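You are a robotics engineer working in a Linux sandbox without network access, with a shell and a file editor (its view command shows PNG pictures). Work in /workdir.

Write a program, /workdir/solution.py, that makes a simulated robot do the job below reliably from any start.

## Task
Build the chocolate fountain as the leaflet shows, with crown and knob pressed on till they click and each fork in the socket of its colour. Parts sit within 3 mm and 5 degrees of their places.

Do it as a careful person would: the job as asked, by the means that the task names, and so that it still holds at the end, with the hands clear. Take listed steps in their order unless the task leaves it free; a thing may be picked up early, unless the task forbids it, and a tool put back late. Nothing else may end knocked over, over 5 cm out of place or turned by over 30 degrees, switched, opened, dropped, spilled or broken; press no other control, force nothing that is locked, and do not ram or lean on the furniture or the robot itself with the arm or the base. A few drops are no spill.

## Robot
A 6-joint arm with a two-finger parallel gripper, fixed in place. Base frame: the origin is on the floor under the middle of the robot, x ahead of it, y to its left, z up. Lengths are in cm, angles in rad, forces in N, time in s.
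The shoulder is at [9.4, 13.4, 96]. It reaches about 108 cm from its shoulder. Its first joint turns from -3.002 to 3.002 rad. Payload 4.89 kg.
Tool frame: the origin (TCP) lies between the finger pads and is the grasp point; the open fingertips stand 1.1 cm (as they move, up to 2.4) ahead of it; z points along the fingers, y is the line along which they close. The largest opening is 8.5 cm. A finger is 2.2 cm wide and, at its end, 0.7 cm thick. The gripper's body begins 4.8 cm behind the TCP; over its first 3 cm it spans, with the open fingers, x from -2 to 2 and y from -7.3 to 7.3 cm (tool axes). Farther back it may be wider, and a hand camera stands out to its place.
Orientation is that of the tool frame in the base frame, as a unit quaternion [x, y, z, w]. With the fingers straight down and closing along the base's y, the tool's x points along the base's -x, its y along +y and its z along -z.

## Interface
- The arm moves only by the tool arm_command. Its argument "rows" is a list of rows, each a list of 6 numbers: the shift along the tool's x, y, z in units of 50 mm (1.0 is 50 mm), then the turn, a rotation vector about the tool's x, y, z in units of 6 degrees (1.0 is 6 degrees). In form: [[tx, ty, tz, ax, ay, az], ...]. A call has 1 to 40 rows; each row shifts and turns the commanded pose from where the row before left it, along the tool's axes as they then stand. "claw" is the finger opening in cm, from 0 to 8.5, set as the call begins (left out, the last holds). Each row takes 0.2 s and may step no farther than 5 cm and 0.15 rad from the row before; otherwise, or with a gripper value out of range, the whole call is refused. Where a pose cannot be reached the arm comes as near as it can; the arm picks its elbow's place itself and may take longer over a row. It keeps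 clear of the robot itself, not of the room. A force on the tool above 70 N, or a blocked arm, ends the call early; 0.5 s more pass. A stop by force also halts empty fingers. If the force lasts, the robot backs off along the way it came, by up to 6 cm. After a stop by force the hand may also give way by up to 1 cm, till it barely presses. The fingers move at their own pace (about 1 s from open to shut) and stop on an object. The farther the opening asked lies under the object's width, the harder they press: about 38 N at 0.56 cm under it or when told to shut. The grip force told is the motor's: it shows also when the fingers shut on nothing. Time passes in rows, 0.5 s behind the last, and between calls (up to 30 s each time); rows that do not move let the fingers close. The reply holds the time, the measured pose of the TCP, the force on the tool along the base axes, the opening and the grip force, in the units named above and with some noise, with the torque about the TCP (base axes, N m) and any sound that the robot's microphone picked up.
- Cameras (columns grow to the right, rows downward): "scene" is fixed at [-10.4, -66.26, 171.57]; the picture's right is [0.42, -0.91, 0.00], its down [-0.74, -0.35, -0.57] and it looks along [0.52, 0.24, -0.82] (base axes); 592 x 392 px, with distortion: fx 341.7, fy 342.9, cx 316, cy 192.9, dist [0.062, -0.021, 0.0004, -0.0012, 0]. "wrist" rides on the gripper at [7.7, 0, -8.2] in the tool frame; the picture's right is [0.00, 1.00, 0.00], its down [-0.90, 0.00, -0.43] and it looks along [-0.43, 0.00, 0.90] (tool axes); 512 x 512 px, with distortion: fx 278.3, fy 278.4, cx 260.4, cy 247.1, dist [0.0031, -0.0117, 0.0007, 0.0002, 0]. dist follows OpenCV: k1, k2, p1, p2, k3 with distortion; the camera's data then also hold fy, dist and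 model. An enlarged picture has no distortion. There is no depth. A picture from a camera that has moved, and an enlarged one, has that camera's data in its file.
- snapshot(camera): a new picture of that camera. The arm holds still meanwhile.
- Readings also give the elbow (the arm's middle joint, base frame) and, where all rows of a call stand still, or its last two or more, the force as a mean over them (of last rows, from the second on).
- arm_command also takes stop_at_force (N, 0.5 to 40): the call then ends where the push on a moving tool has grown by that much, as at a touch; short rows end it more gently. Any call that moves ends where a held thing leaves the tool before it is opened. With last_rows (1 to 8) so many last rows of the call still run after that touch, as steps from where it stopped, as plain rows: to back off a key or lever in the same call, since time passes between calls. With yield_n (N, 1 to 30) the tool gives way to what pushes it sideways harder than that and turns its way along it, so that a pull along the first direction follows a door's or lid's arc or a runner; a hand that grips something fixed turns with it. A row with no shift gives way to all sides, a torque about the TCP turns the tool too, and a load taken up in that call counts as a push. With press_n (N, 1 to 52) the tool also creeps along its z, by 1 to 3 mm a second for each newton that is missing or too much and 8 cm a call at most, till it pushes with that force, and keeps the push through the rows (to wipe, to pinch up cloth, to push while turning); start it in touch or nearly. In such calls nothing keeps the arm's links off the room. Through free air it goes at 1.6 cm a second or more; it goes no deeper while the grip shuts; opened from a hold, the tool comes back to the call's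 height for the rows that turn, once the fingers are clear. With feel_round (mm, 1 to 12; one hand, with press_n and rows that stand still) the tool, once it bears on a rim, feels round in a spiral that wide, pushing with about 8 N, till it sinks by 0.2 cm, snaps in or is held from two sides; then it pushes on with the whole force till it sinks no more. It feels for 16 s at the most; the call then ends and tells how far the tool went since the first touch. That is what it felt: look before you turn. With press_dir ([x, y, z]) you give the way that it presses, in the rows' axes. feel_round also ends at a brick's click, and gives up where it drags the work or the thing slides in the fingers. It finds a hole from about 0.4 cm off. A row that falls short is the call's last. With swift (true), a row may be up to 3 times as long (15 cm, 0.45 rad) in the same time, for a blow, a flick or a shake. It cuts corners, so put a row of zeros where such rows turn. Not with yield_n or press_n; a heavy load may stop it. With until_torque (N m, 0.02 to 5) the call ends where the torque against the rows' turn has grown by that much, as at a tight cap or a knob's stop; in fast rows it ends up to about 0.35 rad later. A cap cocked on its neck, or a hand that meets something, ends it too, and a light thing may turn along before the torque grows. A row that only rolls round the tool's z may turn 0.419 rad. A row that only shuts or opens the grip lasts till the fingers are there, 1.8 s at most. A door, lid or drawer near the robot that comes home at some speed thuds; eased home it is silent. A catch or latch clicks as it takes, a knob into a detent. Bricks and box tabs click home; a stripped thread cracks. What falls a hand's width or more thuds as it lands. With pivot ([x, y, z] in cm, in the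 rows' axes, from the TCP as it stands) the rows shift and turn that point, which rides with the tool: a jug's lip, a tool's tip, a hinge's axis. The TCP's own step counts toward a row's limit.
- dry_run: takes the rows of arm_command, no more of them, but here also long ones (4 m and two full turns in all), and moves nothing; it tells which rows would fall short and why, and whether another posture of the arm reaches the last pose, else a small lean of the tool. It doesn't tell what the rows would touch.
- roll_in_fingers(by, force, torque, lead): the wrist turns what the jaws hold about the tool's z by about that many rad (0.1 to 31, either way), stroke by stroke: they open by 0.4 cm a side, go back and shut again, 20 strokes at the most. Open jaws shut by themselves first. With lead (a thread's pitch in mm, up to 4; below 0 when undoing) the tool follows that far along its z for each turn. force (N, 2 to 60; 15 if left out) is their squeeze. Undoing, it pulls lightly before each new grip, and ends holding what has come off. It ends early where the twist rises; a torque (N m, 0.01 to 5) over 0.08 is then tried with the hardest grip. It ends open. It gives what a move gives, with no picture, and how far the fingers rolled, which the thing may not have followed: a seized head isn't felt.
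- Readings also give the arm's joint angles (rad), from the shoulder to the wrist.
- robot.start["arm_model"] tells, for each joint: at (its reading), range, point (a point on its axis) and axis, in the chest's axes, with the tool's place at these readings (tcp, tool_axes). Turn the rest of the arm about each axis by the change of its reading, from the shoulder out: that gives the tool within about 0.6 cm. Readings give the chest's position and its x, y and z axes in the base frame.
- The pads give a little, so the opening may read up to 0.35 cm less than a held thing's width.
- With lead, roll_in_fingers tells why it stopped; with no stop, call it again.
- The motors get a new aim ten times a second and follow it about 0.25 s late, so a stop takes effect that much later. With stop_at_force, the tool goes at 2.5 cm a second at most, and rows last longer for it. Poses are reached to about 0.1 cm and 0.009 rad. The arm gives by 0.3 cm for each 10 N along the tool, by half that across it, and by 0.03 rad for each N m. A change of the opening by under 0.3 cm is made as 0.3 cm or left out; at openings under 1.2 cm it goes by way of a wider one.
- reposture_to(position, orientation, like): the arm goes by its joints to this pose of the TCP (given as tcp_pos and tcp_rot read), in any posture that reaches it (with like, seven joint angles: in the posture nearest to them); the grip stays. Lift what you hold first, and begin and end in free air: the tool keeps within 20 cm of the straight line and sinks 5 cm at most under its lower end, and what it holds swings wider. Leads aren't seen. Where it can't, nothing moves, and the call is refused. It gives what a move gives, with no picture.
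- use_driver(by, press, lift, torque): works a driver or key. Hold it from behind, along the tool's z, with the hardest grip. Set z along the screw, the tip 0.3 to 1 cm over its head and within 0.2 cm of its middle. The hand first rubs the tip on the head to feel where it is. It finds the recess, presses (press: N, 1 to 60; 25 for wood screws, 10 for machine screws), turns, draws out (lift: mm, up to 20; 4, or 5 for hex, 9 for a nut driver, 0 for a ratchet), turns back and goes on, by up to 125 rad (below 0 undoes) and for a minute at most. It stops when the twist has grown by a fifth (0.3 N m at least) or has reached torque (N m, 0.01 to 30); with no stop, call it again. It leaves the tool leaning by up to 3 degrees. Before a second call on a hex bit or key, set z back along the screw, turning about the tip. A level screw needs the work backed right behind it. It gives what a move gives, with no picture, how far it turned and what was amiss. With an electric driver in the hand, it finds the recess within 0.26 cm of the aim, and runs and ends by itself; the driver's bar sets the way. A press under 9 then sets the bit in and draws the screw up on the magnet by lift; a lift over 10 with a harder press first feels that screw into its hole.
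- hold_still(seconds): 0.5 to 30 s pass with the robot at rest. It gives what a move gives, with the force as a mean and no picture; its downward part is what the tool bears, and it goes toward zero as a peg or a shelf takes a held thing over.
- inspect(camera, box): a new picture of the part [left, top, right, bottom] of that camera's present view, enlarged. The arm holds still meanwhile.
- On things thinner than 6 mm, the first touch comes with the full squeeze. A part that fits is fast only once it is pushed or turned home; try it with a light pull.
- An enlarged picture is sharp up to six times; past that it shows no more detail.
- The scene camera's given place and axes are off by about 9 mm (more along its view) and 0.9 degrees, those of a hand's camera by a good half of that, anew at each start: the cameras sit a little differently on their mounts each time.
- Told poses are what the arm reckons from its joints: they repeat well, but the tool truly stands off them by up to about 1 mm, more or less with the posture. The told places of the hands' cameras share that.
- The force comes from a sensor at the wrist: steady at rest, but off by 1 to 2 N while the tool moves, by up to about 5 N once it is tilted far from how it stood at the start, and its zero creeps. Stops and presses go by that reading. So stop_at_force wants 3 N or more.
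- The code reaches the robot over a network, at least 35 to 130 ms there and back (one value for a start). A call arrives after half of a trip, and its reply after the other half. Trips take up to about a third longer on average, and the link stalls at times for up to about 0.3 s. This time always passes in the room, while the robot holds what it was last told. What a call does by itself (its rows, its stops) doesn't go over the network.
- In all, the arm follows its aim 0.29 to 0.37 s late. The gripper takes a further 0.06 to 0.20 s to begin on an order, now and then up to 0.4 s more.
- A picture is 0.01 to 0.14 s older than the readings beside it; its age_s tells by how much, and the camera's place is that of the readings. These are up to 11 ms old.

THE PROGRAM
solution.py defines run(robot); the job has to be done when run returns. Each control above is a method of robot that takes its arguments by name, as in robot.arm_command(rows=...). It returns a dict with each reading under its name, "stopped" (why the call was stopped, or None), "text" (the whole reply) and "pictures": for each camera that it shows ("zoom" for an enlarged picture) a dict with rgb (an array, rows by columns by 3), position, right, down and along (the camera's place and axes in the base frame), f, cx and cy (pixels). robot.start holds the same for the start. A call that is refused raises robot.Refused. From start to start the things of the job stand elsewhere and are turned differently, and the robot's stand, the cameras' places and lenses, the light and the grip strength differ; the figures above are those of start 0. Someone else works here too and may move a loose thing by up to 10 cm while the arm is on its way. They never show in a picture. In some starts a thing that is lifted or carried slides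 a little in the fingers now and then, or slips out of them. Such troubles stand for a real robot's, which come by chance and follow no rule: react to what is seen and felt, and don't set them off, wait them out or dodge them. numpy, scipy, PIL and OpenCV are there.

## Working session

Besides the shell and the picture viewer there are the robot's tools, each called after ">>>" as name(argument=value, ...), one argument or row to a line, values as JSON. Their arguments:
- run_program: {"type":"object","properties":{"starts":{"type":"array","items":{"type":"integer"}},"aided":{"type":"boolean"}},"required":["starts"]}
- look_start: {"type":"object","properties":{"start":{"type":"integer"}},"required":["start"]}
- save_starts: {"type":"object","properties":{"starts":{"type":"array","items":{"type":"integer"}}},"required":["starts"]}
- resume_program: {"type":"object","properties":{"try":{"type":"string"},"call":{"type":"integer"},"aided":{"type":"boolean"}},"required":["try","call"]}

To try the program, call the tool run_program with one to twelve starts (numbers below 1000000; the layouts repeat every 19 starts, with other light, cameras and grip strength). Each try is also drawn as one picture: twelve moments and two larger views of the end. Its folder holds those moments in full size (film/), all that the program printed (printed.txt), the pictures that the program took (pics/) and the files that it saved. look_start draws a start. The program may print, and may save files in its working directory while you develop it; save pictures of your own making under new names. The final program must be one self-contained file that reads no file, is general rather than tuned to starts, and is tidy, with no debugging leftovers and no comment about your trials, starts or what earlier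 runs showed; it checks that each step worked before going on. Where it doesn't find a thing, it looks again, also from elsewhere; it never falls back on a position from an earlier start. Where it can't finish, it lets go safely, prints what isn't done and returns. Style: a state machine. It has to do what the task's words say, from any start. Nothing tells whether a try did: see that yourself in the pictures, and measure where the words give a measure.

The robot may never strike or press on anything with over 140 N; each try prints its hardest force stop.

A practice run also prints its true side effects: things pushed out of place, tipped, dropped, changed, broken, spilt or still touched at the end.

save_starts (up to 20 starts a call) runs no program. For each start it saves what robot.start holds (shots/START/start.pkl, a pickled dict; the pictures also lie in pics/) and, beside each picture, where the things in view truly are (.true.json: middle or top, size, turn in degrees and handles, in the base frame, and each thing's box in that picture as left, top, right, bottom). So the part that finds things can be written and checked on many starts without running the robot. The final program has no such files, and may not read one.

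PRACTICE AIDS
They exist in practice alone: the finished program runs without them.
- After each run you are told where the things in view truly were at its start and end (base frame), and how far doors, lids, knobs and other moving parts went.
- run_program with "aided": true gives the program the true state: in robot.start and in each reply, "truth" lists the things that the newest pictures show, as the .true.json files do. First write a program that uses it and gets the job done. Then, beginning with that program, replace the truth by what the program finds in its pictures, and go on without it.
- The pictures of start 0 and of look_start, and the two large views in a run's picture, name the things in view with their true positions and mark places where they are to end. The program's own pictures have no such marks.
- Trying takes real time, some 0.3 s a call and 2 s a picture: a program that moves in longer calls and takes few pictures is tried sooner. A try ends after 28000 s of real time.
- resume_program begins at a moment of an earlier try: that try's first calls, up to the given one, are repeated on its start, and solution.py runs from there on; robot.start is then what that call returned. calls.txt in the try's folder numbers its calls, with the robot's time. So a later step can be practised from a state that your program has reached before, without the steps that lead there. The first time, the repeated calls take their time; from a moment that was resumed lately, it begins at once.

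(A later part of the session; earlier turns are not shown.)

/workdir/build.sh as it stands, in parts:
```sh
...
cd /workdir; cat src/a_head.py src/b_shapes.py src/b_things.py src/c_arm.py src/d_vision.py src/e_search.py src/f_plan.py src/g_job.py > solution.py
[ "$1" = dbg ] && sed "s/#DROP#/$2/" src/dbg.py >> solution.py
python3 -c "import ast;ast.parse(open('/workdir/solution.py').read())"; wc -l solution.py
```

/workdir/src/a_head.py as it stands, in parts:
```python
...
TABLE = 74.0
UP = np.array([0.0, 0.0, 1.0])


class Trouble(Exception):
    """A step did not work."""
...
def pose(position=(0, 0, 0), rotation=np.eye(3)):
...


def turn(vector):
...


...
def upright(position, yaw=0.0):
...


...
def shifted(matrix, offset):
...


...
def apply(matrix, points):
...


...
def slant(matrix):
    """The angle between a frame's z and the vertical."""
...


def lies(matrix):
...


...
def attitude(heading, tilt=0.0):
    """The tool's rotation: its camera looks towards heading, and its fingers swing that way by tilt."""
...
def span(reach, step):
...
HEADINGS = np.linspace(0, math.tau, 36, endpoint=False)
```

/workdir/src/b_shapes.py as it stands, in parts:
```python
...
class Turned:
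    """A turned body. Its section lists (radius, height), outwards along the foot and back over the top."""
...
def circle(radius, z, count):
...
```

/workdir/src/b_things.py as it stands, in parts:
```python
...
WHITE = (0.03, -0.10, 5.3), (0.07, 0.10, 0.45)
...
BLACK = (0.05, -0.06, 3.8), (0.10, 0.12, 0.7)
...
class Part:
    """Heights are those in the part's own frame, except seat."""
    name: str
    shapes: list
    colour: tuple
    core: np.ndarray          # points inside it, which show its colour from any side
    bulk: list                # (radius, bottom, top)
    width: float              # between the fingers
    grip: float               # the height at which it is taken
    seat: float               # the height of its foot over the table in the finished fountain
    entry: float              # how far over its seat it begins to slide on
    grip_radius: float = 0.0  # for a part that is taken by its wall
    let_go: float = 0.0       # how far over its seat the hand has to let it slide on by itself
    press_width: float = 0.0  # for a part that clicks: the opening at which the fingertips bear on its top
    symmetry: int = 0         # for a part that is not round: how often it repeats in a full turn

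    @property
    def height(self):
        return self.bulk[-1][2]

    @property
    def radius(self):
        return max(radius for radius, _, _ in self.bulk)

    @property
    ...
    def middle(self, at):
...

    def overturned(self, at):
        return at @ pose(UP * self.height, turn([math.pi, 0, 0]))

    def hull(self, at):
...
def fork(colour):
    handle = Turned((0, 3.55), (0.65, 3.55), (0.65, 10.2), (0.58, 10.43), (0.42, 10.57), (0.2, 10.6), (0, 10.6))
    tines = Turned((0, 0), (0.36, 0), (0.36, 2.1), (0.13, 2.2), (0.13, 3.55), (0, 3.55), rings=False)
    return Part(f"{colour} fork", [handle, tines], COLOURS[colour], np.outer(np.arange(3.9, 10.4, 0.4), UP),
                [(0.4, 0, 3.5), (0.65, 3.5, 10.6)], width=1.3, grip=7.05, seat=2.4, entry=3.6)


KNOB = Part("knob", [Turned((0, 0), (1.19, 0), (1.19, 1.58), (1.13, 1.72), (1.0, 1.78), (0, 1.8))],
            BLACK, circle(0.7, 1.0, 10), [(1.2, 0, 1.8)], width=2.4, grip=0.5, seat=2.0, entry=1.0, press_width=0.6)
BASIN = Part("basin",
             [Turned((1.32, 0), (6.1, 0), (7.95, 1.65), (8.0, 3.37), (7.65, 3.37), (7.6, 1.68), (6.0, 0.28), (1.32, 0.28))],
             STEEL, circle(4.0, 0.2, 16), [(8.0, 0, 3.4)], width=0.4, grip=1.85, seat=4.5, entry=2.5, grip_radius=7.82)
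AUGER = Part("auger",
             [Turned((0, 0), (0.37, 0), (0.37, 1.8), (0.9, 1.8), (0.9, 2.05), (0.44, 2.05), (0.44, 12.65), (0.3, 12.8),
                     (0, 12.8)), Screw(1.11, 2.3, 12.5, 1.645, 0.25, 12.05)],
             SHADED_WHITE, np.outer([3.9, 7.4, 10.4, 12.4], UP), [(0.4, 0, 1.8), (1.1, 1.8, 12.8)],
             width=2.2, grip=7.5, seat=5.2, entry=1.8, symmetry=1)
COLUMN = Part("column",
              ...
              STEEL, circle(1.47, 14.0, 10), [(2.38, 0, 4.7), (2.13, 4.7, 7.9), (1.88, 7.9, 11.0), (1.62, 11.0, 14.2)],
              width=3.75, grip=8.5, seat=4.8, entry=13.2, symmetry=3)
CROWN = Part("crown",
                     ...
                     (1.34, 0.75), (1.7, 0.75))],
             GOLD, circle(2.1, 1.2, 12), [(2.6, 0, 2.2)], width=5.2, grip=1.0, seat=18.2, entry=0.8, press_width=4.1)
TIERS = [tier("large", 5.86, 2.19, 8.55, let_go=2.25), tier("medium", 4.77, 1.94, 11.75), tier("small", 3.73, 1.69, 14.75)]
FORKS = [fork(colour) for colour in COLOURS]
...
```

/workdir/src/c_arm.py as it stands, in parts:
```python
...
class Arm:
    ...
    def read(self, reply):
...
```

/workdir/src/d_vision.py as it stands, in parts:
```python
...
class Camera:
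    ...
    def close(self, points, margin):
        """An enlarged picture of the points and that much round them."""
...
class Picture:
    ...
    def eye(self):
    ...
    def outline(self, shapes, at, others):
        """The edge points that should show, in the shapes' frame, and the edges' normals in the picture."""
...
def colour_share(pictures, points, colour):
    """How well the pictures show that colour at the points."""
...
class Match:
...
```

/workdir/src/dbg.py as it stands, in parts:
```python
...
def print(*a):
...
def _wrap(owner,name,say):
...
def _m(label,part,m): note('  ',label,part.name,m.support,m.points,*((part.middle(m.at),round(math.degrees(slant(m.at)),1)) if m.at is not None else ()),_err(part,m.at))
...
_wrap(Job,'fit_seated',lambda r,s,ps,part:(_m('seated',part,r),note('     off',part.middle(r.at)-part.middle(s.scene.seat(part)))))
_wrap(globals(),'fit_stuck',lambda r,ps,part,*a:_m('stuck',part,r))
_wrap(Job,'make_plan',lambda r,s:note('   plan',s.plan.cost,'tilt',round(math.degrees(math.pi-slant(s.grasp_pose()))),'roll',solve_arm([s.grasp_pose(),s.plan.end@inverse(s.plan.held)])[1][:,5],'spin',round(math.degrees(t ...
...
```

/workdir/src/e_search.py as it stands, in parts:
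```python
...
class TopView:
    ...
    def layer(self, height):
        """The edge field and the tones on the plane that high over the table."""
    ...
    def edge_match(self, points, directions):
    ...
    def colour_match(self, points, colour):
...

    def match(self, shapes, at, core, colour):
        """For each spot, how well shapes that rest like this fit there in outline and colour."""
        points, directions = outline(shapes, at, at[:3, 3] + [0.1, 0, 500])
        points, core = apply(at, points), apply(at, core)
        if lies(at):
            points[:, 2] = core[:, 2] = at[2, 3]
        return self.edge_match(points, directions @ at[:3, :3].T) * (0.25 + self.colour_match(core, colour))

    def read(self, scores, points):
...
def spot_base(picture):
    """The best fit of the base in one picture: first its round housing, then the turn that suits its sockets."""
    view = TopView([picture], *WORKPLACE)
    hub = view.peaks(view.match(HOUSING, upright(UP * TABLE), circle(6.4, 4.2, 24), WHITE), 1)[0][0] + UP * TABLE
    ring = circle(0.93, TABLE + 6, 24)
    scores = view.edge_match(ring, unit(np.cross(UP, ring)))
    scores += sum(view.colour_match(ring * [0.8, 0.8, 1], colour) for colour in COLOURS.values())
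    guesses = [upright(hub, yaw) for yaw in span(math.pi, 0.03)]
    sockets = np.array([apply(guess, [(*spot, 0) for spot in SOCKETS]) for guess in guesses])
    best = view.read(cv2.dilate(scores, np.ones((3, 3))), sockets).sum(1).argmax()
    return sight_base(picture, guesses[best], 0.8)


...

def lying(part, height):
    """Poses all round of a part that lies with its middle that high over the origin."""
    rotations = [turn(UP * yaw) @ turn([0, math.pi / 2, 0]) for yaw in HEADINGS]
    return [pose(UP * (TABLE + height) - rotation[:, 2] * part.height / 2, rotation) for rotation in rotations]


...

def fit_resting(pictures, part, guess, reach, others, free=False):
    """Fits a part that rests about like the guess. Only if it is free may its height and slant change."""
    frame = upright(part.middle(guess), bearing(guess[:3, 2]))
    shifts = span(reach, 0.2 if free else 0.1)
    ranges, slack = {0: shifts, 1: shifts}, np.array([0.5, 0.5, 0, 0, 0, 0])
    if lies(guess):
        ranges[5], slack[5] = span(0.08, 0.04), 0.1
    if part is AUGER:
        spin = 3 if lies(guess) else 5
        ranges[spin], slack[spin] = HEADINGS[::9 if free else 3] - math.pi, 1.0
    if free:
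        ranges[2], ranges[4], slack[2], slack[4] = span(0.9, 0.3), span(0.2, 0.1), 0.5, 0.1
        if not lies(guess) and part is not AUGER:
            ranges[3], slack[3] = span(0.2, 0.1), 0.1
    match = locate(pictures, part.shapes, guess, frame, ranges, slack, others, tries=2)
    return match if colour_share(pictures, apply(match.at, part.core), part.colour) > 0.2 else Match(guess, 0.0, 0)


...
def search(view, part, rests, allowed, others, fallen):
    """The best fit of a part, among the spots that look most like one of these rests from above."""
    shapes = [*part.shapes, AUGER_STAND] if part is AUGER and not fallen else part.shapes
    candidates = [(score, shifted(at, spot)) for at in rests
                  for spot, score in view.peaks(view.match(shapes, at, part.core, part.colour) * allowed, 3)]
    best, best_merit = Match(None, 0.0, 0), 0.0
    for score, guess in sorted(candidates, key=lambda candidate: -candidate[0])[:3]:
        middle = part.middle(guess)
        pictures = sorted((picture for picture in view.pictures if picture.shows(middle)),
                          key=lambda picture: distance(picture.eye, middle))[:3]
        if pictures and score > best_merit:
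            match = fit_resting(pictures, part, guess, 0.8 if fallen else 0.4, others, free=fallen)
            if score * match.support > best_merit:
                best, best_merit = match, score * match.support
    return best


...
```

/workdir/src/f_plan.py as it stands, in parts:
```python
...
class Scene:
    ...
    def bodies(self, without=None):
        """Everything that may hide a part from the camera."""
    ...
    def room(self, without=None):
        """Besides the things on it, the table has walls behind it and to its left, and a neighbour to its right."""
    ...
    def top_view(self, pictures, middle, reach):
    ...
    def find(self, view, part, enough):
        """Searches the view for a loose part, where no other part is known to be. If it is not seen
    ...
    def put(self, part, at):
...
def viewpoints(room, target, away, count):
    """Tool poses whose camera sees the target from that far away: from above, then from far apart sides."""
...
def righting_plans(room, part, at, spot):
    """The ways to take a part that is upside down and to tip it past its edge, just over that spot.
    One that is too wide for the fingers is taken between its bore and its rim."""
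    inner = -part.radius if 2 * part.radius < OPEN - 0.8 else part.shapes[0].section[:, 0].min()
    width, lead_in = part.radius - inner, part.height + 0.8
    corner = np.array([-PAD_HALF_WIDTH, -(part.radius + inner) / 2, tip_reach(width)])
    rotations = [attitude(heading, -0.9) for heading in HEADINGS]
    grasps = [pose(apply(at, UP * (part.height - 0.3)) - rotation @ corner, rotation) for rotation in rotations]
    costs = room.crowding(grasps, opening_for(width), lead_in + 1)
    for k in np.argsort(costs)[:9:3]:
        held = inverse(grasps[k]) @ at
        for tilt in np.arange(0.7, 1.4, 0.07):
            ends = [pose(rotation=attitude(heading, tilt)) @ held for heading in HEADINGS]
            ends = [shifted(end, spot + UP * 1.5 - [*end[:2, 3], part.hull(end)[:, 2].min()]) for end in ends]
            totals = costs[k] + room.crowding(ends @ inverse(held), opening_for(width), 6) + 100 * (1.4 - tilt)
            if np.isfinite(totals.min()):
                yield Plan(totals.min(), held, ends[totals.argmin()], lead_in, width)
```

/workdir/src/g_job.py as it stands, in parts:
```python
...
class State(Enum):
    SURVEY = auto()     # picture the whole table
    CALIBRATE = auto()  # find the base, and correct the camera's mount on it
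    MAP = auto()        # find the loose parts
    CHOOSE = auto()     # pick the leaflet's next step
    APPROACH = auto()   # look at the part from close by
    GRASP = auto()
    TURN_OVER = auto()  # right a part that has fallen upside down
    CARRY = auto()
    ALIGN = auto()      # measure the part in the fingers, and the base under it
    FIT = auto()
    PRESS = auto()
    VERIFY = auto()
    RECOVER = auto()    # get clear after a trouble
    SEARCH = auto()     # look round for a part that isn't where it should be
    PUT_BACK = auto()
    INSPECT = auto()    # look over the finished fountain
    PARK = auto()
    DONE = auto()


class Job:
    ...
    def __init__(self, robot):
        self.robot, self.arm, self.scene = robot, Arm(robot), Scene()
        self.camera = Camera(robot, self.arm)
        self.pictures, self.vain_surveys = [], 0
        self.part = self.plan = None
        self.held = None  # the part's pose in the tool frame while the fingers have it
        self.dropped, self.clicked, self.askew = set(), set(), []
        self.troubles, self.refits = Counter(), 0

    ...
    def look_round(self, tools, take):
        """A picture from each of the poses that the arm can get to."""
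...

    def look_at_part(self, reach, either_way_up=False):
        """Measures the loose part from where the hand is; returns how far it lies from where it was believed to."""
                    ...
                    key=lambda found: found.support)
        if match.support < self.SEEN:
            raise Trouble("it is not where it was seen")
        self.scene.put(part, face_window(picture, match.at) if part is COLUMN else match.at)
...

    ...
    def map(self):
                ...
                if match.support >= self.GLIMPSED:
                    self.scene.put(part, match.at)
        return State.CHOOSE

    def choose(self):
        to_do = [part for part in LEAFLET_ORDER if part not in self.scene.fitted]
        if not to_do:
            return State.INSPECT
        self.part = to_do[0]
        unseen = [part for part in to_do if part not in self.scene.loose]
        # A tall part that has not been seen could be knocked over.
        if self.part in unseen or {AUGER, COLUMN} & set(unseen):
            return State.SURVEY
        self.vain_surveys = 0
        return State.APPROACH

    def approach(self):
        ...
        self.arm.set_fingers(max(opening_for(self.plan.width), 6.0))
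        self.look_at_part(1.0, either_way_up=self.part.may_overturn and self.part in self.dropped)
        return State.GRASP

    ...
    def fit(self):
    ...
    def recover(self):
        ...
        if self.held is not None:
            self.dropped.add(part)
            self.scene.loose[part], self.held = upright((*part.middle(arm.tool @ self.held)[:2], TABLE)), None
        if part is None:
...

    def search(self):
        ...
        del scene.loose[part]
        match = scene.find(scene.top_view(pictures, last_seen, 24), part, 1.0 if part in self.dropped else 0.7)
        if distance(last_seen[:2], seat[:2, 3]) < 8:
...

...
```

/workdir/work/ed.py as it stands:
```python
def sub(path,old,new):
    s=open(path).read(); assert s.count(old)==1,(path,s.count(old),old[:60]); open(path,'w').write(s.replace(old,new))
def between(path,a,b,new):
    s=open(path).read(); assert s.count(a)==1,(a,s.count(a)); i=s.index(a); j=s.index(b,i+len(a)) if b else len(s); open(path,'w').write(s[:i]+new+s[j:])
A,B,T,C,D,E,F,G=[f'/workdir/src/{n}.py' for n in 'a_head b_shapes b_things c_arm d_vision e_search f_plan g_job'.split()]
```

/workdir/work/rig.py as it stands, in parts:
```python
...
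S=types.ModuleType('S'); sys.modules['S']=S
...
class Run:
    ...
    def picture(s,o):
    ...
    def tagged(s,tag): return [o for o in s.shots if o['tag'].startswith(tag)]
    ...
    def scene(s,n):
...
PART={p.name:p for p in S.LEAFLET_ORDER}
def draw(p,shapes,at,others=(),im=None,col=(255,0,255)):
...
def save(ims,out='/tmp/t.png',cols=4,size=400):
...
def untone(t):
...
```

```bash
cd /workdir; for s in 51; do echo == $s; sed -n '/test drop/,$p' runs/019_start$s/log.txt | cut -c1-150 | head -70; done; echo; sed -n '/test drop/,$p' runs/019_start52/log.txt | cut -c1-150 | head -70
```

```text
== 51
[50 106s]    test drop 18 0.95
[50 106s] !! knob, carry: TEST DROP
[50 106s] RECOVER KNOB cpu 37
[53 111s] SEARCH KNOB cpu 37
[63 124s]    search knob 0.91 229 [68.81, -20.66, 74.9] 0.0 err [0.01, 0.04, 0.0] tilt 180
[63 124s]    search fallen knob 0.64 214 [68.84, -20.66, 75.01] 102.4 err [0.04, 0.04, 0.11] tilt 180
[63 124s]    search fallen knob 0.92 195 [68.77, -20.65, 74.89] 177.4 err [-0.03, 0.05, -0.01] tilt 180
[63 124s]    search fallen knob 0.93 230 [68.78, -20.65, 75.03] 4.8 err [-0.02, 0.05, 0.13] tilt 180
[63 124s] APPROACH KNOB cpu 39
[64 124s]    plan 28.64 tilt 0 roll [0.0, 0.31] spin -20
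[67 132s]    look knob 0.76 75 [68.88, -20.73, 74.9] 0.0 err [0.08, -0.03, 0.0] tilt 180
[67 132s]    look knob 1.0 65 [68.78, -20.66, 74.9] 180.0 err [-0.02, 0.04, -0.0] tilt 180
[67 132s] GRASP KNOB cpu 39
[68 132s]    plan 53.66 tilt 52 roll [0.17, 0.3] spin 97
[71 138s]    look knob 1.0 61 [68.78, -20.67, 74.9] 180.0 err [-0.02, 0.03, -0.0] tilt 180
[74 142s] TURN_OVER KNOB cpu 40
[80 159s]    let go at slant 76.29
[80 159s] SEARCH KNOB cpu 40
[90 173s]    search knob 0.75 213 [71.7, -23.97, 74.9] 0.0 err [-0.1, 0.03, -0.3] tilt 86
[90 173s]    search fallen knob 0.58 209 [72.08, -23.75, 74.19] 75.3 err [0.28, 0.25, -1.01] tilt 86
[90 173s]    search fallen knob 0.7 197 [71.94, -23.85, 74.44] 163.6 err [0.14, 0.15, -0.76] tilt 86
[90 173s]    search fallen knob 0.74 229 [71.7, -23.96, 74.85] 5.2 err [-0.1, 0.04, -0.35] tilt 86
[90 173s] APPROACH KNOB cpu 41
[91 173s]    plan 28.65 tilt 0 roll [-0.02, 0.31] spin -20
[94 179s]    look knob 0.37 75 [71.82, -23.86, 74.9] 0.0 err [0.02, 0.14, -0.3] tilt 86
[94 179s]    look knob 0.44 66 [71.7, -23.77, 74.9] 180.0 err [-0.1, 0.23, -0.3] tilt 86
[94 179s] !! knob, approach: it is not where it was seen
[94 179s] RECOVER KNOB cpu 42
[97 184s] SEARCH KNOB cpu 42
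[107 197s]    search knob 0.67 213 [71.74, -23.97, 74.9] 0.0 err [-0.06, 0.03, -0.3] tilt 86
[107 197s]    search fallen knob 0.6 206 [71.8, -24.02, 75.04] 78.1 err [0.0, -0.02, -0.16] tilt 86
[107 197s]    search fallen knob 0.76 197 [71.77, -23.93, 74.8] 168.6 err [-0.03, 0.07, -0.4] tilt 86
[107 197s]    search fallen knob 0.66 227 [71.73, -23.96, 74.97] 5.6 err [-0.07, 0.04, -0.23] tilt 86
[107 197s] APPROACH KNOB cpu 43
[108 197s]    plan 53.3 tilt 52 roll [-0.76, 0.3] spin -129
[111 205s]    look knob 0.55 65 [71.86, -23.9, 74.8] 168.6 err [0.06, 0.1, -0.4] tilt 86
[111 205s]    look knob 0.43 83 [71.99, -23.86, 74.8] 11.4 err [0.19, 0.14, -0.4] tilt 86
[111 205s] GRASP KNOB cpu 43
[112 205s]    plan 53.3 tilt 52 roll [-0.76, 0.3] spin -129
[115 210s]    look knob 0.5 64 [72.02, -23.8, 74.8] 168.6 err [0.22, 0.2, -0.4] tilt 86
[115 210s] !! knob, grasp: it is not where it was seen
[115 210s] RECOVER KNOB cpu 44
[118 215s] SEARCH KNOB cpu 44
[128 228s]    search knob 0.69 213 [71.72, -23.95, 74.9] 0.0 err [-0.08, 0.05, -0.3] tilt 86
[128 228s]    search fallen knob 0.65 216 [71.9, -23.87, 74.71] 108.2 err [0.1, 0.13, -0.49] tilt 86
[128 228s]    search fallen knob 0.72 196 [71.81, -23.88, 74.64] 170.3 err [0.01, 0.12, -0.56] tilt 86
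[128 228s]    search fallen knob 0.66 228 [71.74, -23.93, 74.85] 5.0 err [-0.06, 0.07, -0.35] tilt 86
[128 228s] APPROACH KNOB cpu 46
[129 228s]    plan 28.65 tilt 0 roll [-0.02, 0.31] spin -20
[132 235s]    look knob 0.41 75 [71.82, -23.88, 74.9] 0.0 err [0.02, 0.12, -0.3] tilt 86
[132 235s]    look knob 0.45 65 [71.73, -23.81, 74.9] 180.0 err [-0.07, 0.19, -0.3] tilt 86
[132 235s] !! knob, approach: it is not where it was seen
[132 235s] RECOVER KNOB cpu 47
[135 240s] SEARCH KNOB cpu 47
[145 252s]    search knob 0.74 213 [71.69, -23.97, 74.9] 0.0 err [-0.11, 0.03, -0.3] tilt 86
[145 252s]    search fallen knob 0.58 212 [71.98, -23.7, 74.32] 103.6 err [0.18, 0.3, -0.88] tilt 86
[145 252s]    search fallen knob 0.76 196 [71.73, -23.93, 74.73] 172.1 err [-0.07, 0.07, -0.47] tilt 86
[145 252s]    search fallen knob 0.68 227 [71.73, -23.93, 74.89] 6.9 err [-0.07, 0.07, -0.31] tilt 86
[145 252s] APPROACH KNOB cpu 48
[146 252s]    plan 28.65 tilt 0 roll [-0.02, 0.31] spin -20
[149 259s]    look knob 0.37 75 [71.75, -23.86, 74.9] 0.0 err [-0.05, 0.14, -0.3] tilt 86
[149 259s]    look knob 0.38 66 [71.7, -23.76, 74.9] 180.0 err [-0.1, 0.24, -0.3] tilt 86
[149 259s] !! knob, approach: it is not where it was seen
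[149 259s] RECOVER KNOB cpu 49
[152 264s] SEARCH KNOB cpu 49
[162 277s]    search knob 0.76 213 [71.7, -23.99, 74.9] 0.0 err [-0.1, 0.01, -0.3] tilt 86
[162 277s]    search fallen knob 0.6 213 [71.84, -23.89, 74.91] 103.7 err [0.04, 0.11, -0.29] tilt 86
[162 277s]    search fallen knob 0.71 196 [71.95, -23.78, 73.88] 160.3 err [0.15, 0.22, -1.32] tilt 86
[162 277s]    search fallen knob 0.74 229 [71.7, -23.97, 74.87] 5.2 err [-0.1, 0.03, -0.33] tilt 86
[162 277s] APPROACH KNOB cpu 51

[49 102s]    test drop 18 0
[49 102s] !! knob, carry: TEST DROP
[49 102s] RECOVER KNOB cpu 36
[51 106s] SEARCH KNOB cpu 36
[61 121s]    search knob 0.9 226 [94.57, -15.43, 74.9] 0.0 err [-0.03, 0.07, 0.0] tilt 180
[61 121s]    search fallen knob 0.7 207 [94.61, -15.43, 75.06] 104.2 err [0.01, 0.07, 0.16] tilt 180
[61 121s]    search fallen knob 0.91 195 [94.55, -15.46, 74.93] 178.0 err [-0.05, 0.04, 0.03] tilt 180
[61 121s]    search fallen knob 0.9 229 [94.54, -15.46, 75.1] 3.8 err [-0.06, 0.04, 0.2] tilt 180
[61 121s] APPROACH KNOB cpu 38
[62 121s]    plan 29.07 tilt 0 roll [0.03, 0.35] spin 150
[65 131s]    look knob 0.75 75 [94.64, -15.47, 74.9] 0.0 err [0.04, 0.03, 0.0] tilt 180
[65 131s]    look knob 0.97 65 [94.54, -15.42, 74.9] 180.0 err [-0.06, 0.08, -0.0] tilt 180
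[65 131s] GRASP KNOB cpu 38
[66 131s]    plan 54.29 tilt 52 roll [1.25, 0.69] spin -109
[69 138s]    look knob 1.0 61 [94.63, -15.46, 74.9] 180.0 err [0.03, 0.04, -0.0] tilt 180
[72 142s] TURN_OVER KNOB cpu 39
[78 159s]    let go at slant 76.29
[78 159s] SEARCH KNOB cpu 39
[88 176s]    search knob 0.74 227 [102.59, -19.17, 74.9] 0.0 err [0.29, -0.07, -0.3] tilt 89
[88 176s]    search fallen knob 0.73 219 [102.49, -19.18, 74.98] 87.4 err [0.19, -0.08, -0.22] tilt 89
[88 176s]    search fallen knob 0.67 201 [102.47, -19.1, 74.95] 168.9 err [0.17, 0.0, -0.25] tilt 89
[88 176s]    search fallen knob 0.72 224 [102.48, -19.12, 75.09] 9.5 err [0.18, -0.02, -0.11] tilt 89
[88 176s] APPROACH KNOB cpu 40
[89 176s]    plan 102.94 tilt 25 roll [0.02, 2.0] spin 70
[92 185s]    look knob 0.7 70 [102.6, -19.13, 74.9] 0.0 err [0.3, -0.03, -0.3] tilt 89
[92 185s]    look knob 0.72 64 [102.47, -19.1, 74.9] 180.0 err [0.17, 0.0, -0.3] tilt 89
[92 185s] GRASP KNOB cpu 41
[93 185s]    plan 54.6 tilt 52 roll [2.09, 0.45] spin -123
[96 192s]    look knob 0.51 61 [102.56, -19.24, 74.9] 180.0 err [0.26, -0.14, -0.3] tilt 89
[96 192s] !! knob, grasp: it is not where it was seen
[96 192s] RECOVER KNOB cpu 41
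[99 198s] SEARCH KNOB cpu 41
[109 210s]    search knob 0.79 219 [102.56, -19.29, 74.9] 0.0 err [0.26, -0.19, -0.3] tilt 89
[109 210s]    search fallen knob 0.84 203 [102.4, -19.16, 75.1] 84.7 err [0.1, -0.06, -0.1] tilt 89
[109 210s]    search fallen knob 0.81 198 [102.42, -19.19, 74.95] 167.1 err [0.12, -0.09, -0.25] tilt 89
[109 210s]    search fallen knob 0.84 218 [102.54, -19.22, 74.91] 11.3 err [0.24, -0.12, -0.29] tilt 89
[109 210s] APPROACH KNOB cpu 43
[109 210s] !! knob, approach: there is no way to take it
[109 210s] RECOVER KNOB cpu 43
[111 215s] SEARCH KNOB cpu 43
[120 222s]    search knob 0.77 219 [102.59, -19.22, 74.9] 0.0 err [0.29, -0.12, -0.3] tilt 89
[120 222s]    search fallen knob 0.83 204 [102.56, -19.16, 74.83] 85.6 err [0.26, -0.06, -0.37] tilt 89
[120 222s]    search fallen knob 0.78 199 [102.46, -19.16, 74.91] 163.6 err [0.16, -0.06, -0.29] tilt 89
[120 222s]    search fallen knob 0.81 219 [102.65, -19.2, 74.8] 14.0 err [0.35, -0.1, -0.4] tilt 89
[120 222s] APPROACH KNOB cpu 45
[120 222s] !! knob, approach: there is no way to take it
[120 222s] RECOVER KNOB cpu 45
[122 228s] SEARCH KNOB cpu 45
[131 234s]    search knob 0.78 219 [102.57, -19.24, 74.9] 0.0 err [0.27, -0.14, -0.3] tilt 89
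[131 234s]    search fallen knob 0.8 206 [102.49, -19.15, 74.95] 85.0 err [0.19, -0.05, -0.25] tilt 89
[131 234s]    search fallen knob 0.8 199 [102.57, -19.13, 74.73] 165.9 err [0.27, -0.03, -0.47] tilt 89
[131 234s]    search fallen knob 0.8 220 [102.62, -19.15, 74.8] 13.6 err [0.32, -0.05, -0.4] tilt 89
[131 234s] APPROACH KNOB cpu 46
[132 234s]    plan 102.94 tilt 25 roll [0.02, 2.0] spin 70
[135 242s]    look knob 0.7 70 [102.63, -19.14, 74.9] 0.0 err [0.33, -0.04, -0.3] tilt 89
[135 242s]    look knob 0.66 65 [102.51, -19.1, 74.9] 180.0 err [0.21, -0.0, -0.3] tilt 89
[135 242s] GRASP KNOB cpu 47
[136 242s]    plan 102.94 tilt 25 roll [0.02, 2.0] spin 70
[139 246s]    look knob 0.6 68 [102.68, -19.2, 74.9] 0.0 err [0.38, -0.1, -0.3] tilt 89
[142 250s] CARRY KNOB cpu 47
[144 258s] ALIGN KNOB cpu 47
[146 258s]    held knob 0.66 67 [34.78, -34.5, 80.5] 0.5 err [-0.72, -0.1, -0.6] tilt 88
[146 258s]      moved [-0.26, -0.06, -0.3]
[149 261s] FIT KNOB cpu 48
[150 263s]     stop stopped in row 7: the force on the tool changed by as much a [35.48, -34.39, 80.19] [0.1, 0.6, 0.8] 2.24 
[152 282s]     stop stopped in row 3: the force on the tool changed by as much a [35.41, -34.21, 80.17] [-0.1, 0.0, 1.7] 2.24 
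[153 299s]    lowered True [-0.1, 1.91, -0.12] 2.24
[155 302s] PRESS KNOB cpu 48
[159 314s]     stop stopped in row 32: the force on the tool changed by as much  [35.02, -34.62, 79.94] [-0.1, -0.5, 0.6] 0.65 
[160 317s]     stop stopped in row 12: the force on the tool changed by as much  [35.07, -34.69, 79.83] [-0.1, -0.5, 1.7] 0.65 
```

```bash
cd /workdir; cat > /tmp/a.py <<'E'
import sys; sys.path.insert(0,'work')
from rig import *
ims=[]
for run in ('019_start51','019_start52','019_start53'):
    R=Run(run)
    sh=[o for o in R.shots if o['tag'] in('approach knob','grasp knob')]
    print(run,[(o['n'],[t['tilt'] for n,t in o['truth'].items() if 'knob' in n]) for o in sh][:12])
    for o in sh[2:8]: ims.append(R.picture(o).rgb)
save(ims,cols=6,size=260)
E
python3 /tmp/a.py
```

```text
019_start51 [(35, [0]), (39, [0]), (67, [180]), (71, [180]), (94, [86]), (111, [86]), (115, [86]), (132, [86]), (149, [86]), (166, [86]), (183, [86]), (200, [86])]
019_start52 [(35, [0]), (39, [0]), (65, [180]), (69, [180]), (92, [89]), (96, [89]), (135, [89]), (139, [89]), (181, [86]), (185, [86]), (202, [86]), (206, [86])]
019_start53 [(35, [0]), (39, [0]), (67, [86]), (84, [86]), (101, [86]), (118, [86]), (135, [86]), (152, [86]), (169, [86]), (186, [86]), (190, [86]), (207, [86])]
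```

View /tmp/t.png

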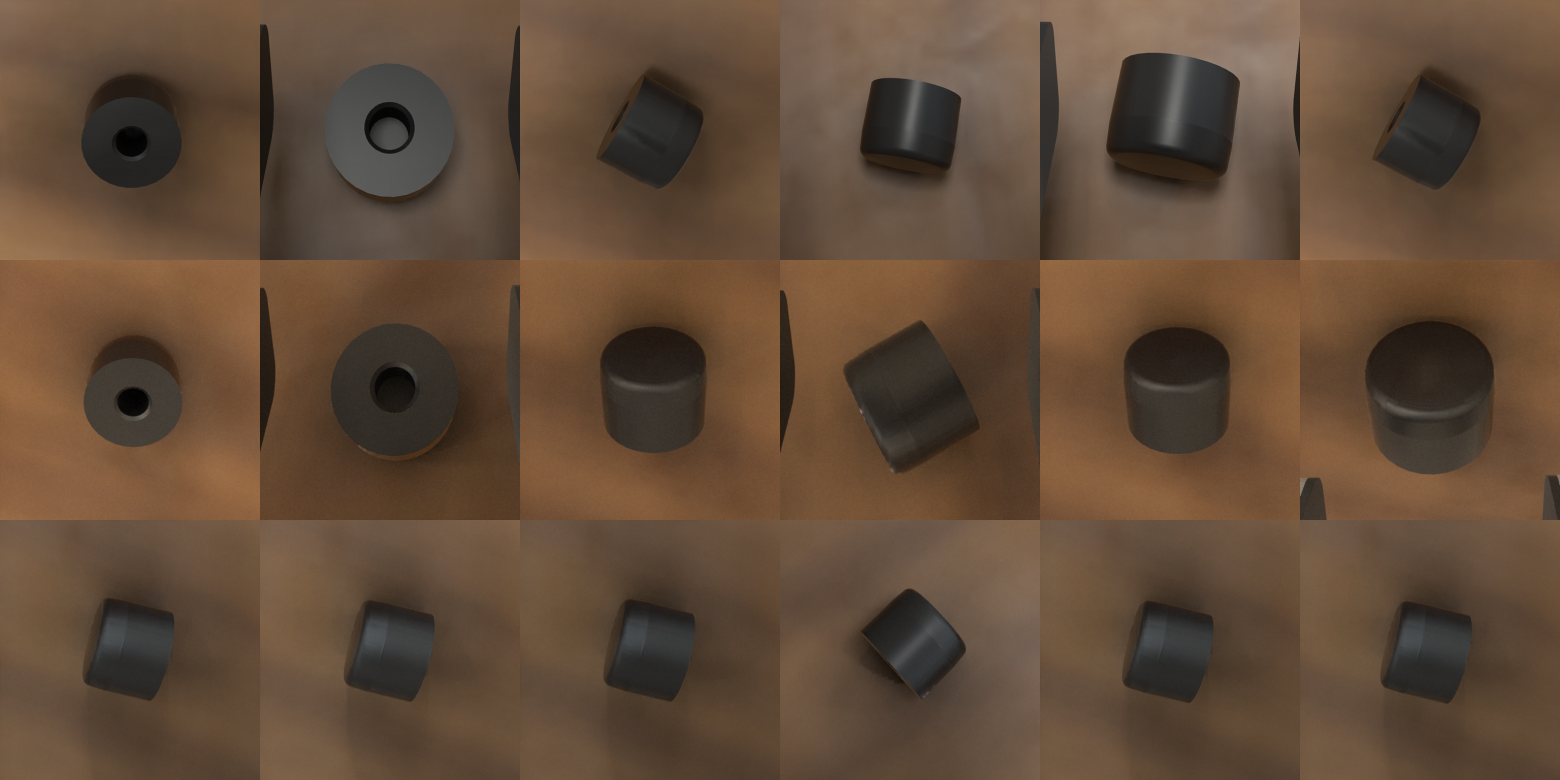

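```bash
cd /workdir; grep -n "test drop" runs/019_start48/log.txt; tac runs/019_start48/log.txt | sed '/test drop/q' | tac | cut -c1-140 | grep -E "column|COLUMN" | head -24; cat > /tmp/a.py <<'E'
import sys; sys.path.insert(0,'work')
from rig import *
R=Run('019_start48')
sh=R.tagged('search column')
print([(o['n'],[(t['centre'],t['tilt']) for n,t in o['truth'].items() if 'column' in n]) for o in sh][:12])
save([R.picture(o).rgb for o in sh[:3]],cols=3,size=512)
E
python3 /tmp/a.py
```

```text
36:[51 103s]    test drop 18 0
92:[140 246s]    test drop 8 0.6
122:[195 338s]    test drop 8 0.7
[195 338s] !! column, carry: TEST DROP
[195 338s] RECOVER COLUMN cpu 54
[198 343s] SEARCH COLUMN cpu 54
[208 356s]    search column 0.28 979 [53.4, -48.11, 81.1] 0.0 err [-0.2, -18.41, 4.9] tilt 94
[208 356s]    search fallen column 0.37 952 [49.93, -43.78, 75.81] 98.7 err [-3.67, -14.08, -0.39] tilt 94
[208 356s] SURVEY COLUMN cpu 58
[227 383s] MAP COLUMN cpu 58
[227 383s]    search column 0.28 392 [67.75, 2.97, 81.1] 0.0 err [14.15, 32.67, 4.9] tilt 94
[227 383s]    search fallen column 0.4 367 [75.37, 10.39, 77.35] 71.0 err [21.77, 40.09, 1.15] tilt 94
[227 383s] CHOOSE COLUMN cpu 76
[227 383s] SURVEY COLUMN cpu 76
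[246 424s] MAP COLUMN cpu 77
[246 424s]    search column 0.35 390 [71.14, 7.18, 81.1] 0.0 err [17.54, 36.88, 4.9] tilt 94
[246 424s]    search fallen column 0.39 368 [77.76, 13.24, 77.32] 73.0 err [24.16, 42.94, 1.12] tilt 94
[246 424s] CHOOSE COLUMN cpu 95
[246 424s] SURVEY COLUMN cpu 95
[265 464s] MAP COLUMN cpu 95
[265 464s]    search column 0.22 870 [58.21, -46.01, 81.1] 0.0 err [4.61, -16.31, 4.9] tilt 94
[265 464s]    search fallen column 0.35 1197 [75.84, -74.73, 75.2] 91.4 err [22.24, -45.03, -1.0] tilt 94
[265 464s] CHOOSE COLUMN cpu 115
[265 464s] SURVEY COLUMN cpu 115
[265 464s] !! The column is nowhere to be seen.
[265 464s] PARK COLUMN cpu 115
[268 490s] !! Not done: column, large tier, medium tier, small tier, crown, blue fork, green fork, yellow fork, red fork.
[(202, [([53.6, -29.7, 76.2], 94)]), (205, [([53.6, -29.7, 76.2], 94)]), (208, [([53.6, -29.7, 76.2], 94)])]
```

View /tmp/t.png

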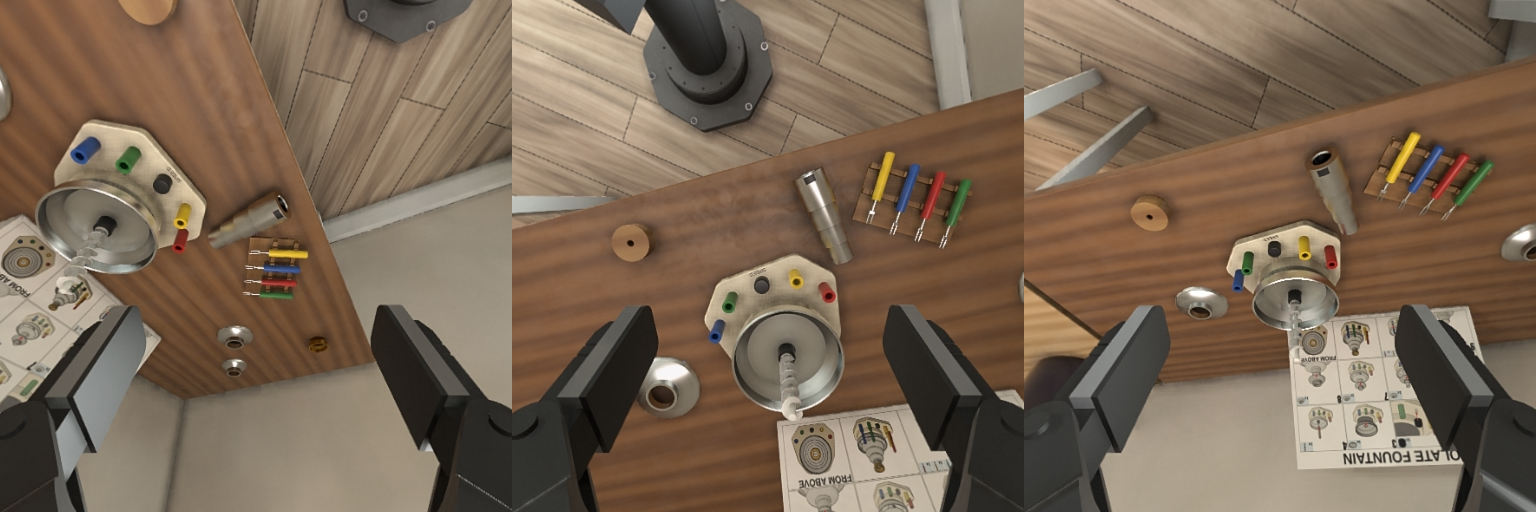

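```bash
cd /workdir; cat > /tmp/a.py <<'E'
import sys; sys.path.insert(0,'work')
from rig import *
R=Run('019_start48'); sc=R.scene(200); part=PART['column']
ims=[]
for sh,reach in ((R.tagged('search column')[:3],24),(R.tagged('survey column')[:6],40)):
    ps=[R.picture(o) for o in sh]
    v=sc.top_view(ps,(55,-33),reach)
    e,t=v.layer(2.0)
    ims+= [untone(t),np.uint8(np.clip(np.linalg.norm(e,axis=2)*255,0,255))]
    best=[]
    for at in S.lying(part,2.2):
        pts,d=S.outline(part.shapes,at,at[:3,3]+[0.1,0,500]); pts=S.apply(at,pts); pts[:,2]=at[2,3]
        em=v.edge_match(pts,d@at[:3,:3].T)
        core=S.apply(at,np.outer(np.arange(1,14),S.UP)); cm=v.colour_match(core,part.colour)
        cm0=v.colour_match(S.apply(at,part.core)*[1,1,0]+[0,0,at[2,3]],part.colour)
        near=np.linalg.norm(v.spots[...,:2]-[53.6,-29.7],axis=2)<1
        k=np.argmax(np.where(near,em,-1)); best.append((em.ravel()[k],cm.ravel()[k],cm0.ravel()[k],em.max(),(em*(.25+cm)).max(),(em*(.25+cm)).ravel()[k]))
    print(np.round(sorted(best)[-3:],2), np.round(np.max(best,0),2))
    print(np.round(v.read(t,np.array([[(53.6,-29.7,0),(54,-30.7,0),(60,-20,0)]])),2))
save(ims,cols=4,size=390)
E
python3 /tmp/a.py
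```

```text
[[0.14 0.31 0.01 0.24 0.12 0.08]
 [0.15 0.88 0.34 0.15 0.17 0.17]
 [0.19 0.89 0.42 0.19 0.23 0.22]] [0.19 0.96 0.48 0.25 0.23 0.22]
[[[ 0.07 -0.11  4.95]
  [ 0.08 -0.15  4.78]
  [ 0.28 -0.32  4.19]]]
[[0.17 0.93 0.66 0.17 0.2  0.2 ]
 [0.19 0.97 0.18 0.19 0.23 0.23]
 [0.21 0.96 0.39 0.21 0.26 0.26]] [0.21 0.97 0.75 0.24 0.26 0.26]
[[[ 0.08 -0.11  4.97]
  [ 0.08 -0.13  4.91]
  [ 0.24 -0.26  4.43]]]
```

View /tmp/t.png

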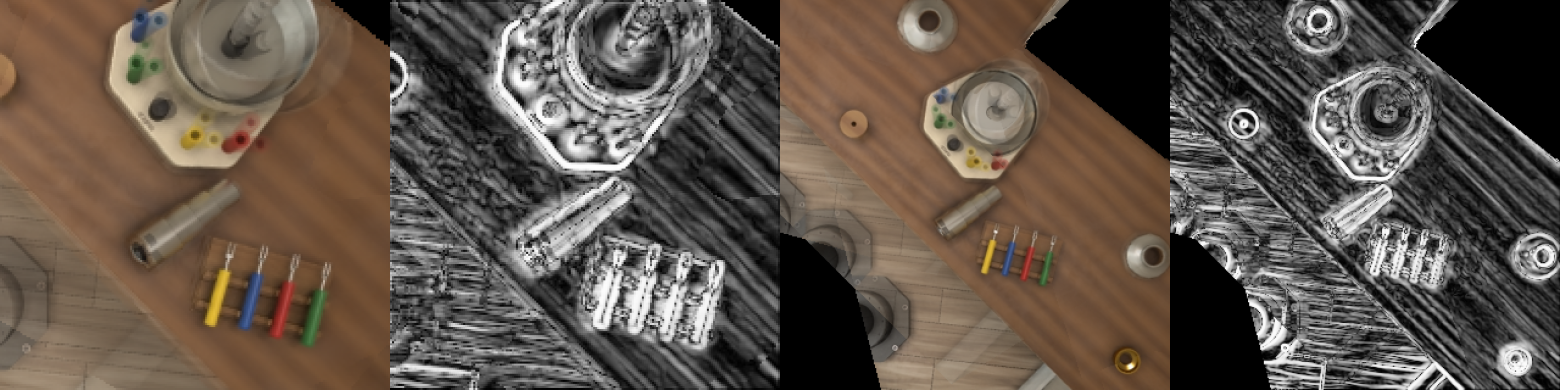

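```bash
cd /workdir; cp -r src old/src_019; cat > /tmp/e.py <<'E'
import sys; sys.path.insert(0,'work')
from ed import *
sub(T,'''    symmetry: int = 0         # for a part that is not round: how often it repeats in a full turn
''','''    symmetry: int = 0         # for a part that is not round: how often it repeats in a full turn
    sides: tuple = ()         # the slants at which it can lie on its side
''')
sub(T,'''    def overturned(self, at):
        return at @ pose(UP * self.height, turn([math.pi, 0, 0]))
''','''    def centred(self, middle, rotation):
        return pose(middle, rotation) @ pose(-UP * self.height / 2)

    def set_down(self, spot, rotation):
        """Its pose with its middle over the spot and its lowest point at the spot's height."""
        at = self.centred(spot, rotation)
        return shifted(at, UP * (spot[2] - self.hull(at)[:, 2].min()))

    def coloured(self, at):
        """Points that show its colour. The flanks of a lying part mirror the table, so these keep to its axis."""
        return apply(at, np.outer(np.linspace(0.36, 0.96, 12) * self.height, UP) if lies(at) else self.core)
''')
sub(T,"    core: np.ndarray          # points inside it, which show its colour from any side","    core: np.ndarray          # points inside it that show its colour when it stands")
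sub(T,"width=1.3, grip=7.05, seat=2.4, entry=3.6)","width=1.3, grip=7.05, seat=2.4, entry=3.6, sides=(LYING,))")
between(T,'KNOB = Part(','BASIN = Part','''KNOB = Part("knob",
            [Turned((0, 1.1), (0.39, 1.1), (0.39, 0.08), (0.47, 0), (1.19, 0), (1.19, 1.58), (1.13, 1.72), (1.0, 1.78),
                    (0, 1.8))],
            BLACK, circle(0.7, 1.0, 10), [(1.2, 0, 1.8)],
            width=2.4, grip=0.5, seat=2.0, entry=1.0, press_width=0.6, sides=(LYING,))
''')
sub(T,"entry=1.8, symmetry=1)","entry=1.8, symmetry=1, sides=(LYING,))")
sub(T,"entry=13.2, symmetry=3)","entry=13.2, symmetry=3, sides=(LYING + 0.08,))")
sub(T,"GOLD, circle(2.1, 1.2, 12), [(2.6, 0, 2.2)], width=5.2, grip=1.0, seat=18.2, entry=0.8, press_width=4.1)",
 "GOLD, circle(2.1, 1.2, 12), [(2.6, 0, 2.2)],\n             width=5.2, grip=1.0, seat=18.2, entry=0.8, press_width=4.1, sides=(LYING, LYING - 0.4))")
sub(A,"UP = np.array([0.0, 0.0, 1.0])\n","UP = np.array([0.0, 0.0, 1.0])\nLYING = math.pi / 2\n")
sub(E,'''    def match(self, shapes, at, core, colour):
        """For each spot, how well shapes that rest like this fit there in outline and colour."""
        points, directions = outline(shapes, at, at[:3, 3] + [0.1, 0, 500])
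        points, core = apply(at, points), apply(at, core)
        if lies(at):
            points[:, 2] = core[:, 2] = at[2, 3]
        return self.edge_match(points, directions @ at[:3, :3].T) * (0.25 + self.colour_match(core, colour))
''','''    def match(self, shapes, at, coloured, colour):
        """For each spot, how well shapes that rest like this fit there in outline and colour."""
        points, directions = outline(shapes, at, at[:3, 3] + [0.1, 0, 500])
        points = apply(at, points)
        if lies(at):
            points[:, 2] = coloured[:, 2].mean()
        return self.edge_match(points, directions @ at[:3, :3].T) * (0.25 + self.colour_match(coloured, colour))
''')
sub(E,"circle(6.4, 4.2, 24), WHITE), 1)","circle(6.4, TABLE + 4.2, 24), WHITE), 1)")
between(E,'def lying(part, height):','def fit_resting','''def lying(part, slant_angle, clearance=0.0):
    """Poses all round of a part that lies that high over the table."""
    return [part.set_down(UP * (TABLE + clearance), turn(UP * yaw) @ turn([0, slant_angle, 0])) for yaw in HEADINGS]


def ways_to_rest(part):
    """Groups of poses over the origin: first as the part is laid out, then as it may end up after a fall."""
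    standing = upright(UP * TABLE)
    groups = [lying(part, LYING, 1.35) if part in FORKS else [shifted(standing, UP * 0.6 * (part is AUGER))]]
    groups += [lying(part, side) for side in part.sides]
    if part.may_overturn:
        groups.append(lying(part, math.pi)[:1])
    if part.height < 4:
        groups.append([shifted(standing, UP * height) for height in (1.0, 2.5, 4.5)])
    return groups


''')
sub(E,"colour_share(pictures, apply(match.at, part.core), part.colour) > 0.2 else Match(guess, 0.0, 0)\n",'''colour_share(pictures, part.coloured(match.at), part.colour) > 0.2 else Match(guess, 0.0, 0)


def fit_any_way(pictures, part, found, others):
    """Fits a part where it was found: as it was laid out, or else in any way that it may have come to rest."""
    middle, (laid_out, *fallen) = part.middle(found), ways_to_rest(part)
    rotations = [found[:3, :3], found[:3, :3] @ turn([math.pi, 0, 0])]
    if part.may_overturn:
        rotations += [at[:3, :3] for group in fallen for at in group[::2]]
    match = max((fit_resting(pictures, part, part.centred(middle, rotation), 0.6, others, free=True)
                 for rotation in rotations), key=lambda fit: fit.support)
    if part not in FORKS:
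        standing = fit_resting(pictures, part, shifted(laid_out[0], middle * [1, 1, 0]), 0.8, others)
        match = standing if standing.support > match.support - 0.04 else match
    return match
''')
sub(E,"        ranges[5], slack[5] = span(0.08, 0.04), 0.1\n","        ranges[5], slack[5] = span(0.16, 0.08) if free and part.may_overturn else span(0.08, 0.04), 0.1\n")
sub(E,"view.match(shapes, at, part.core, part.colour)","view.match(shapes, at, part.coloured(at), part.colour)")
sub(E,"key=lambda candidate: -candidate[0])[:3]:","key=lambda candidate: -candidate[0])[:6 if fallen else 3]:")
sub(F,"ends = [pose(rotation=attitude(heading, tilt)) @ held for heading in HEADINGS]\n            ends = [shifted(end, spot + UP * 1.5 - [*end[:2, 3], part.hull(end)[:, 2].min()]) for end in ends]",
      "ends = [part.set_down(spot + UP * drop, attitude(heading, tilt) @ held[:3, :3]) for heading in HEADINGS]")
sub(F,"    width, lead_in = part.radius - inner, part.height + 0.8\n","    width, lead_in, drop = part.radius - inner, part.height + 0.8, 0.0 if part is KNOB else 1.5\n")
sub(F,"for tilt in np.arange(0.7, 1.4, 0.07):","for tilt in np.arange(0.56, 1.4, 0.07):")
sub(G,"    PUT_BACK = auto()\n","    EXAMINE = auto()    # see how a part has come to rest\n    PUT_BACK = auto()\n")
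sub(G,"self.dropped, self.clicked, self.askew = set(), set(), []","self.clicked, self.askew = set(), []")
between(G,"    def look_at_part(self","        if match.support < self.SEEN:\n            raise Trouble(\"it is not where",'''    def look_at_part(self, reach):
        """Measures the loose part from where the hand is; returns how far it lies from where it was believed to."""
        part, believed = self.part, self.scene.loose[self.part]
        picture = self.camera.close(part.hull(believed), reach + 0.5)
        match = fit_resting([picture], part, believed, reach, self.scene.bodies(part))
''')
sub(G,"        self.vain_surveys = 0\n        return State.APPROACH","        self.vain_surveys = 0\n        laid_out = self.part in FORKS or slant(self.scene.loose[self.part]) == 0\n        return State.APPROACH if laid_out and not self.troubles[self.part] else State.EXAMINE")
sub(G,"self.look_at_part(1.0, either_way_up=self.part.may_overturn and self.part in self.dropped)","self.look_at_part(1.0)")
sub(G,"            self.dropped.add(part)\n","")
sub(G,"part, 1.0 if part in self.dropped else 0.7)","part, 0.85)")
sub(G,'''        scene.put(part, match.at)
        return State.APPROACH

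''','''        scene.put(part, match.at)
        return State.EXAMINE

    def examine(self):
        part, scene = self.part, self.scene
        found = scene.loose[part]
        tools = viewpoints(scene.room(), part.middle(found), 22 + part.height, 4)
        pictures = self.look_round(tools, lambda: self.camera.close(part.hull(found), 1.5))
        match = fit_any_way(pictures, part, found, scene.bodies(part))
        if match.support < self.SEEN:
            raise Trouble("it is not where it was seen")
        scene.put(part, match.at)
        return State.APPROACH

''')
sub('src/dbg.py',"_wrap(globals(),'fit_stuck'","_wrap(globals(),'fit_any_way',lambda r,ps,part,*a:_m('examined',part,r))\n_wrap(globals(),'fit_stuck'")
E
python3 /tmp/e.py; cat > /tmp/a.py <<'E'
import sys,time; sys.path.insert(0,'work')
from rig import *
R=Run('019_start48'); sc=R.scene(200); part=PART['column']; del sc.loose[part]
for sh,reach in ((R.tagged('search column')[:3],24),(R.tagged('survey column')[:6],40)):
    t=time.time(); m=sc.find(sc.top_view([R.picture(o) for o in sh],(55,-33),reach),part,0.85); print(m.support,part.middle(m.at),math.degrees(S.slant(m.at)),time.time()-t)
part=PART['knob']; ims=[]
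for run,ns in (('019_start51',(67,71)),('019_start51',(94,111)),('019_start52',(92,96)),('019_start53',(67,186)),('019_start53',(35,39))):
    R=Run(run); ps=[R.picture(n) for n in ns]; tr=[t for n,t in next(o for o in R.shots if o['n']==ns[0])['truth'].items() if 'knob' in n][0]
    t=time.time(); m=S.fit_any_way(ps,part,part.centred(np.array(tr['centre'])+[.2,-.1,-.2],np.eye(3)),())
    print(round(m.support,2),np.round(part.middle(m.at)-tr['centre'],2),round(math.degrees(S.slant(m.at))),tr['tilt'],round(time.time()-t,1))
    ims+=[draw(p,part.shapes,m.at) for p in ps]
save(ims,cols=5,size=300)
E
python3 /tmp/a.py
```

```text
0.5820754716981132 [ 53.61190146 -29.86632833  76.07512562] 95.02324898507801 4.997098445892334
0.5225102319236017 [ 53.6834251  -29.82245721  75.85888233] 94.95074377955456 6.753997564315796
0.97 [-0.02  0.05 -0.01] 179 180 3.6
0.92 [-0.06 -0.02 -0.12] 86 86 3.6
0.93 [ 0.06  0.05 -0.18] 88 89 3.7
0.79 [-0.08 -0.01  0.3 ] 87 86 2.8
0.99 [-0.15  0.12  0.  ] 0 0 2.0
```

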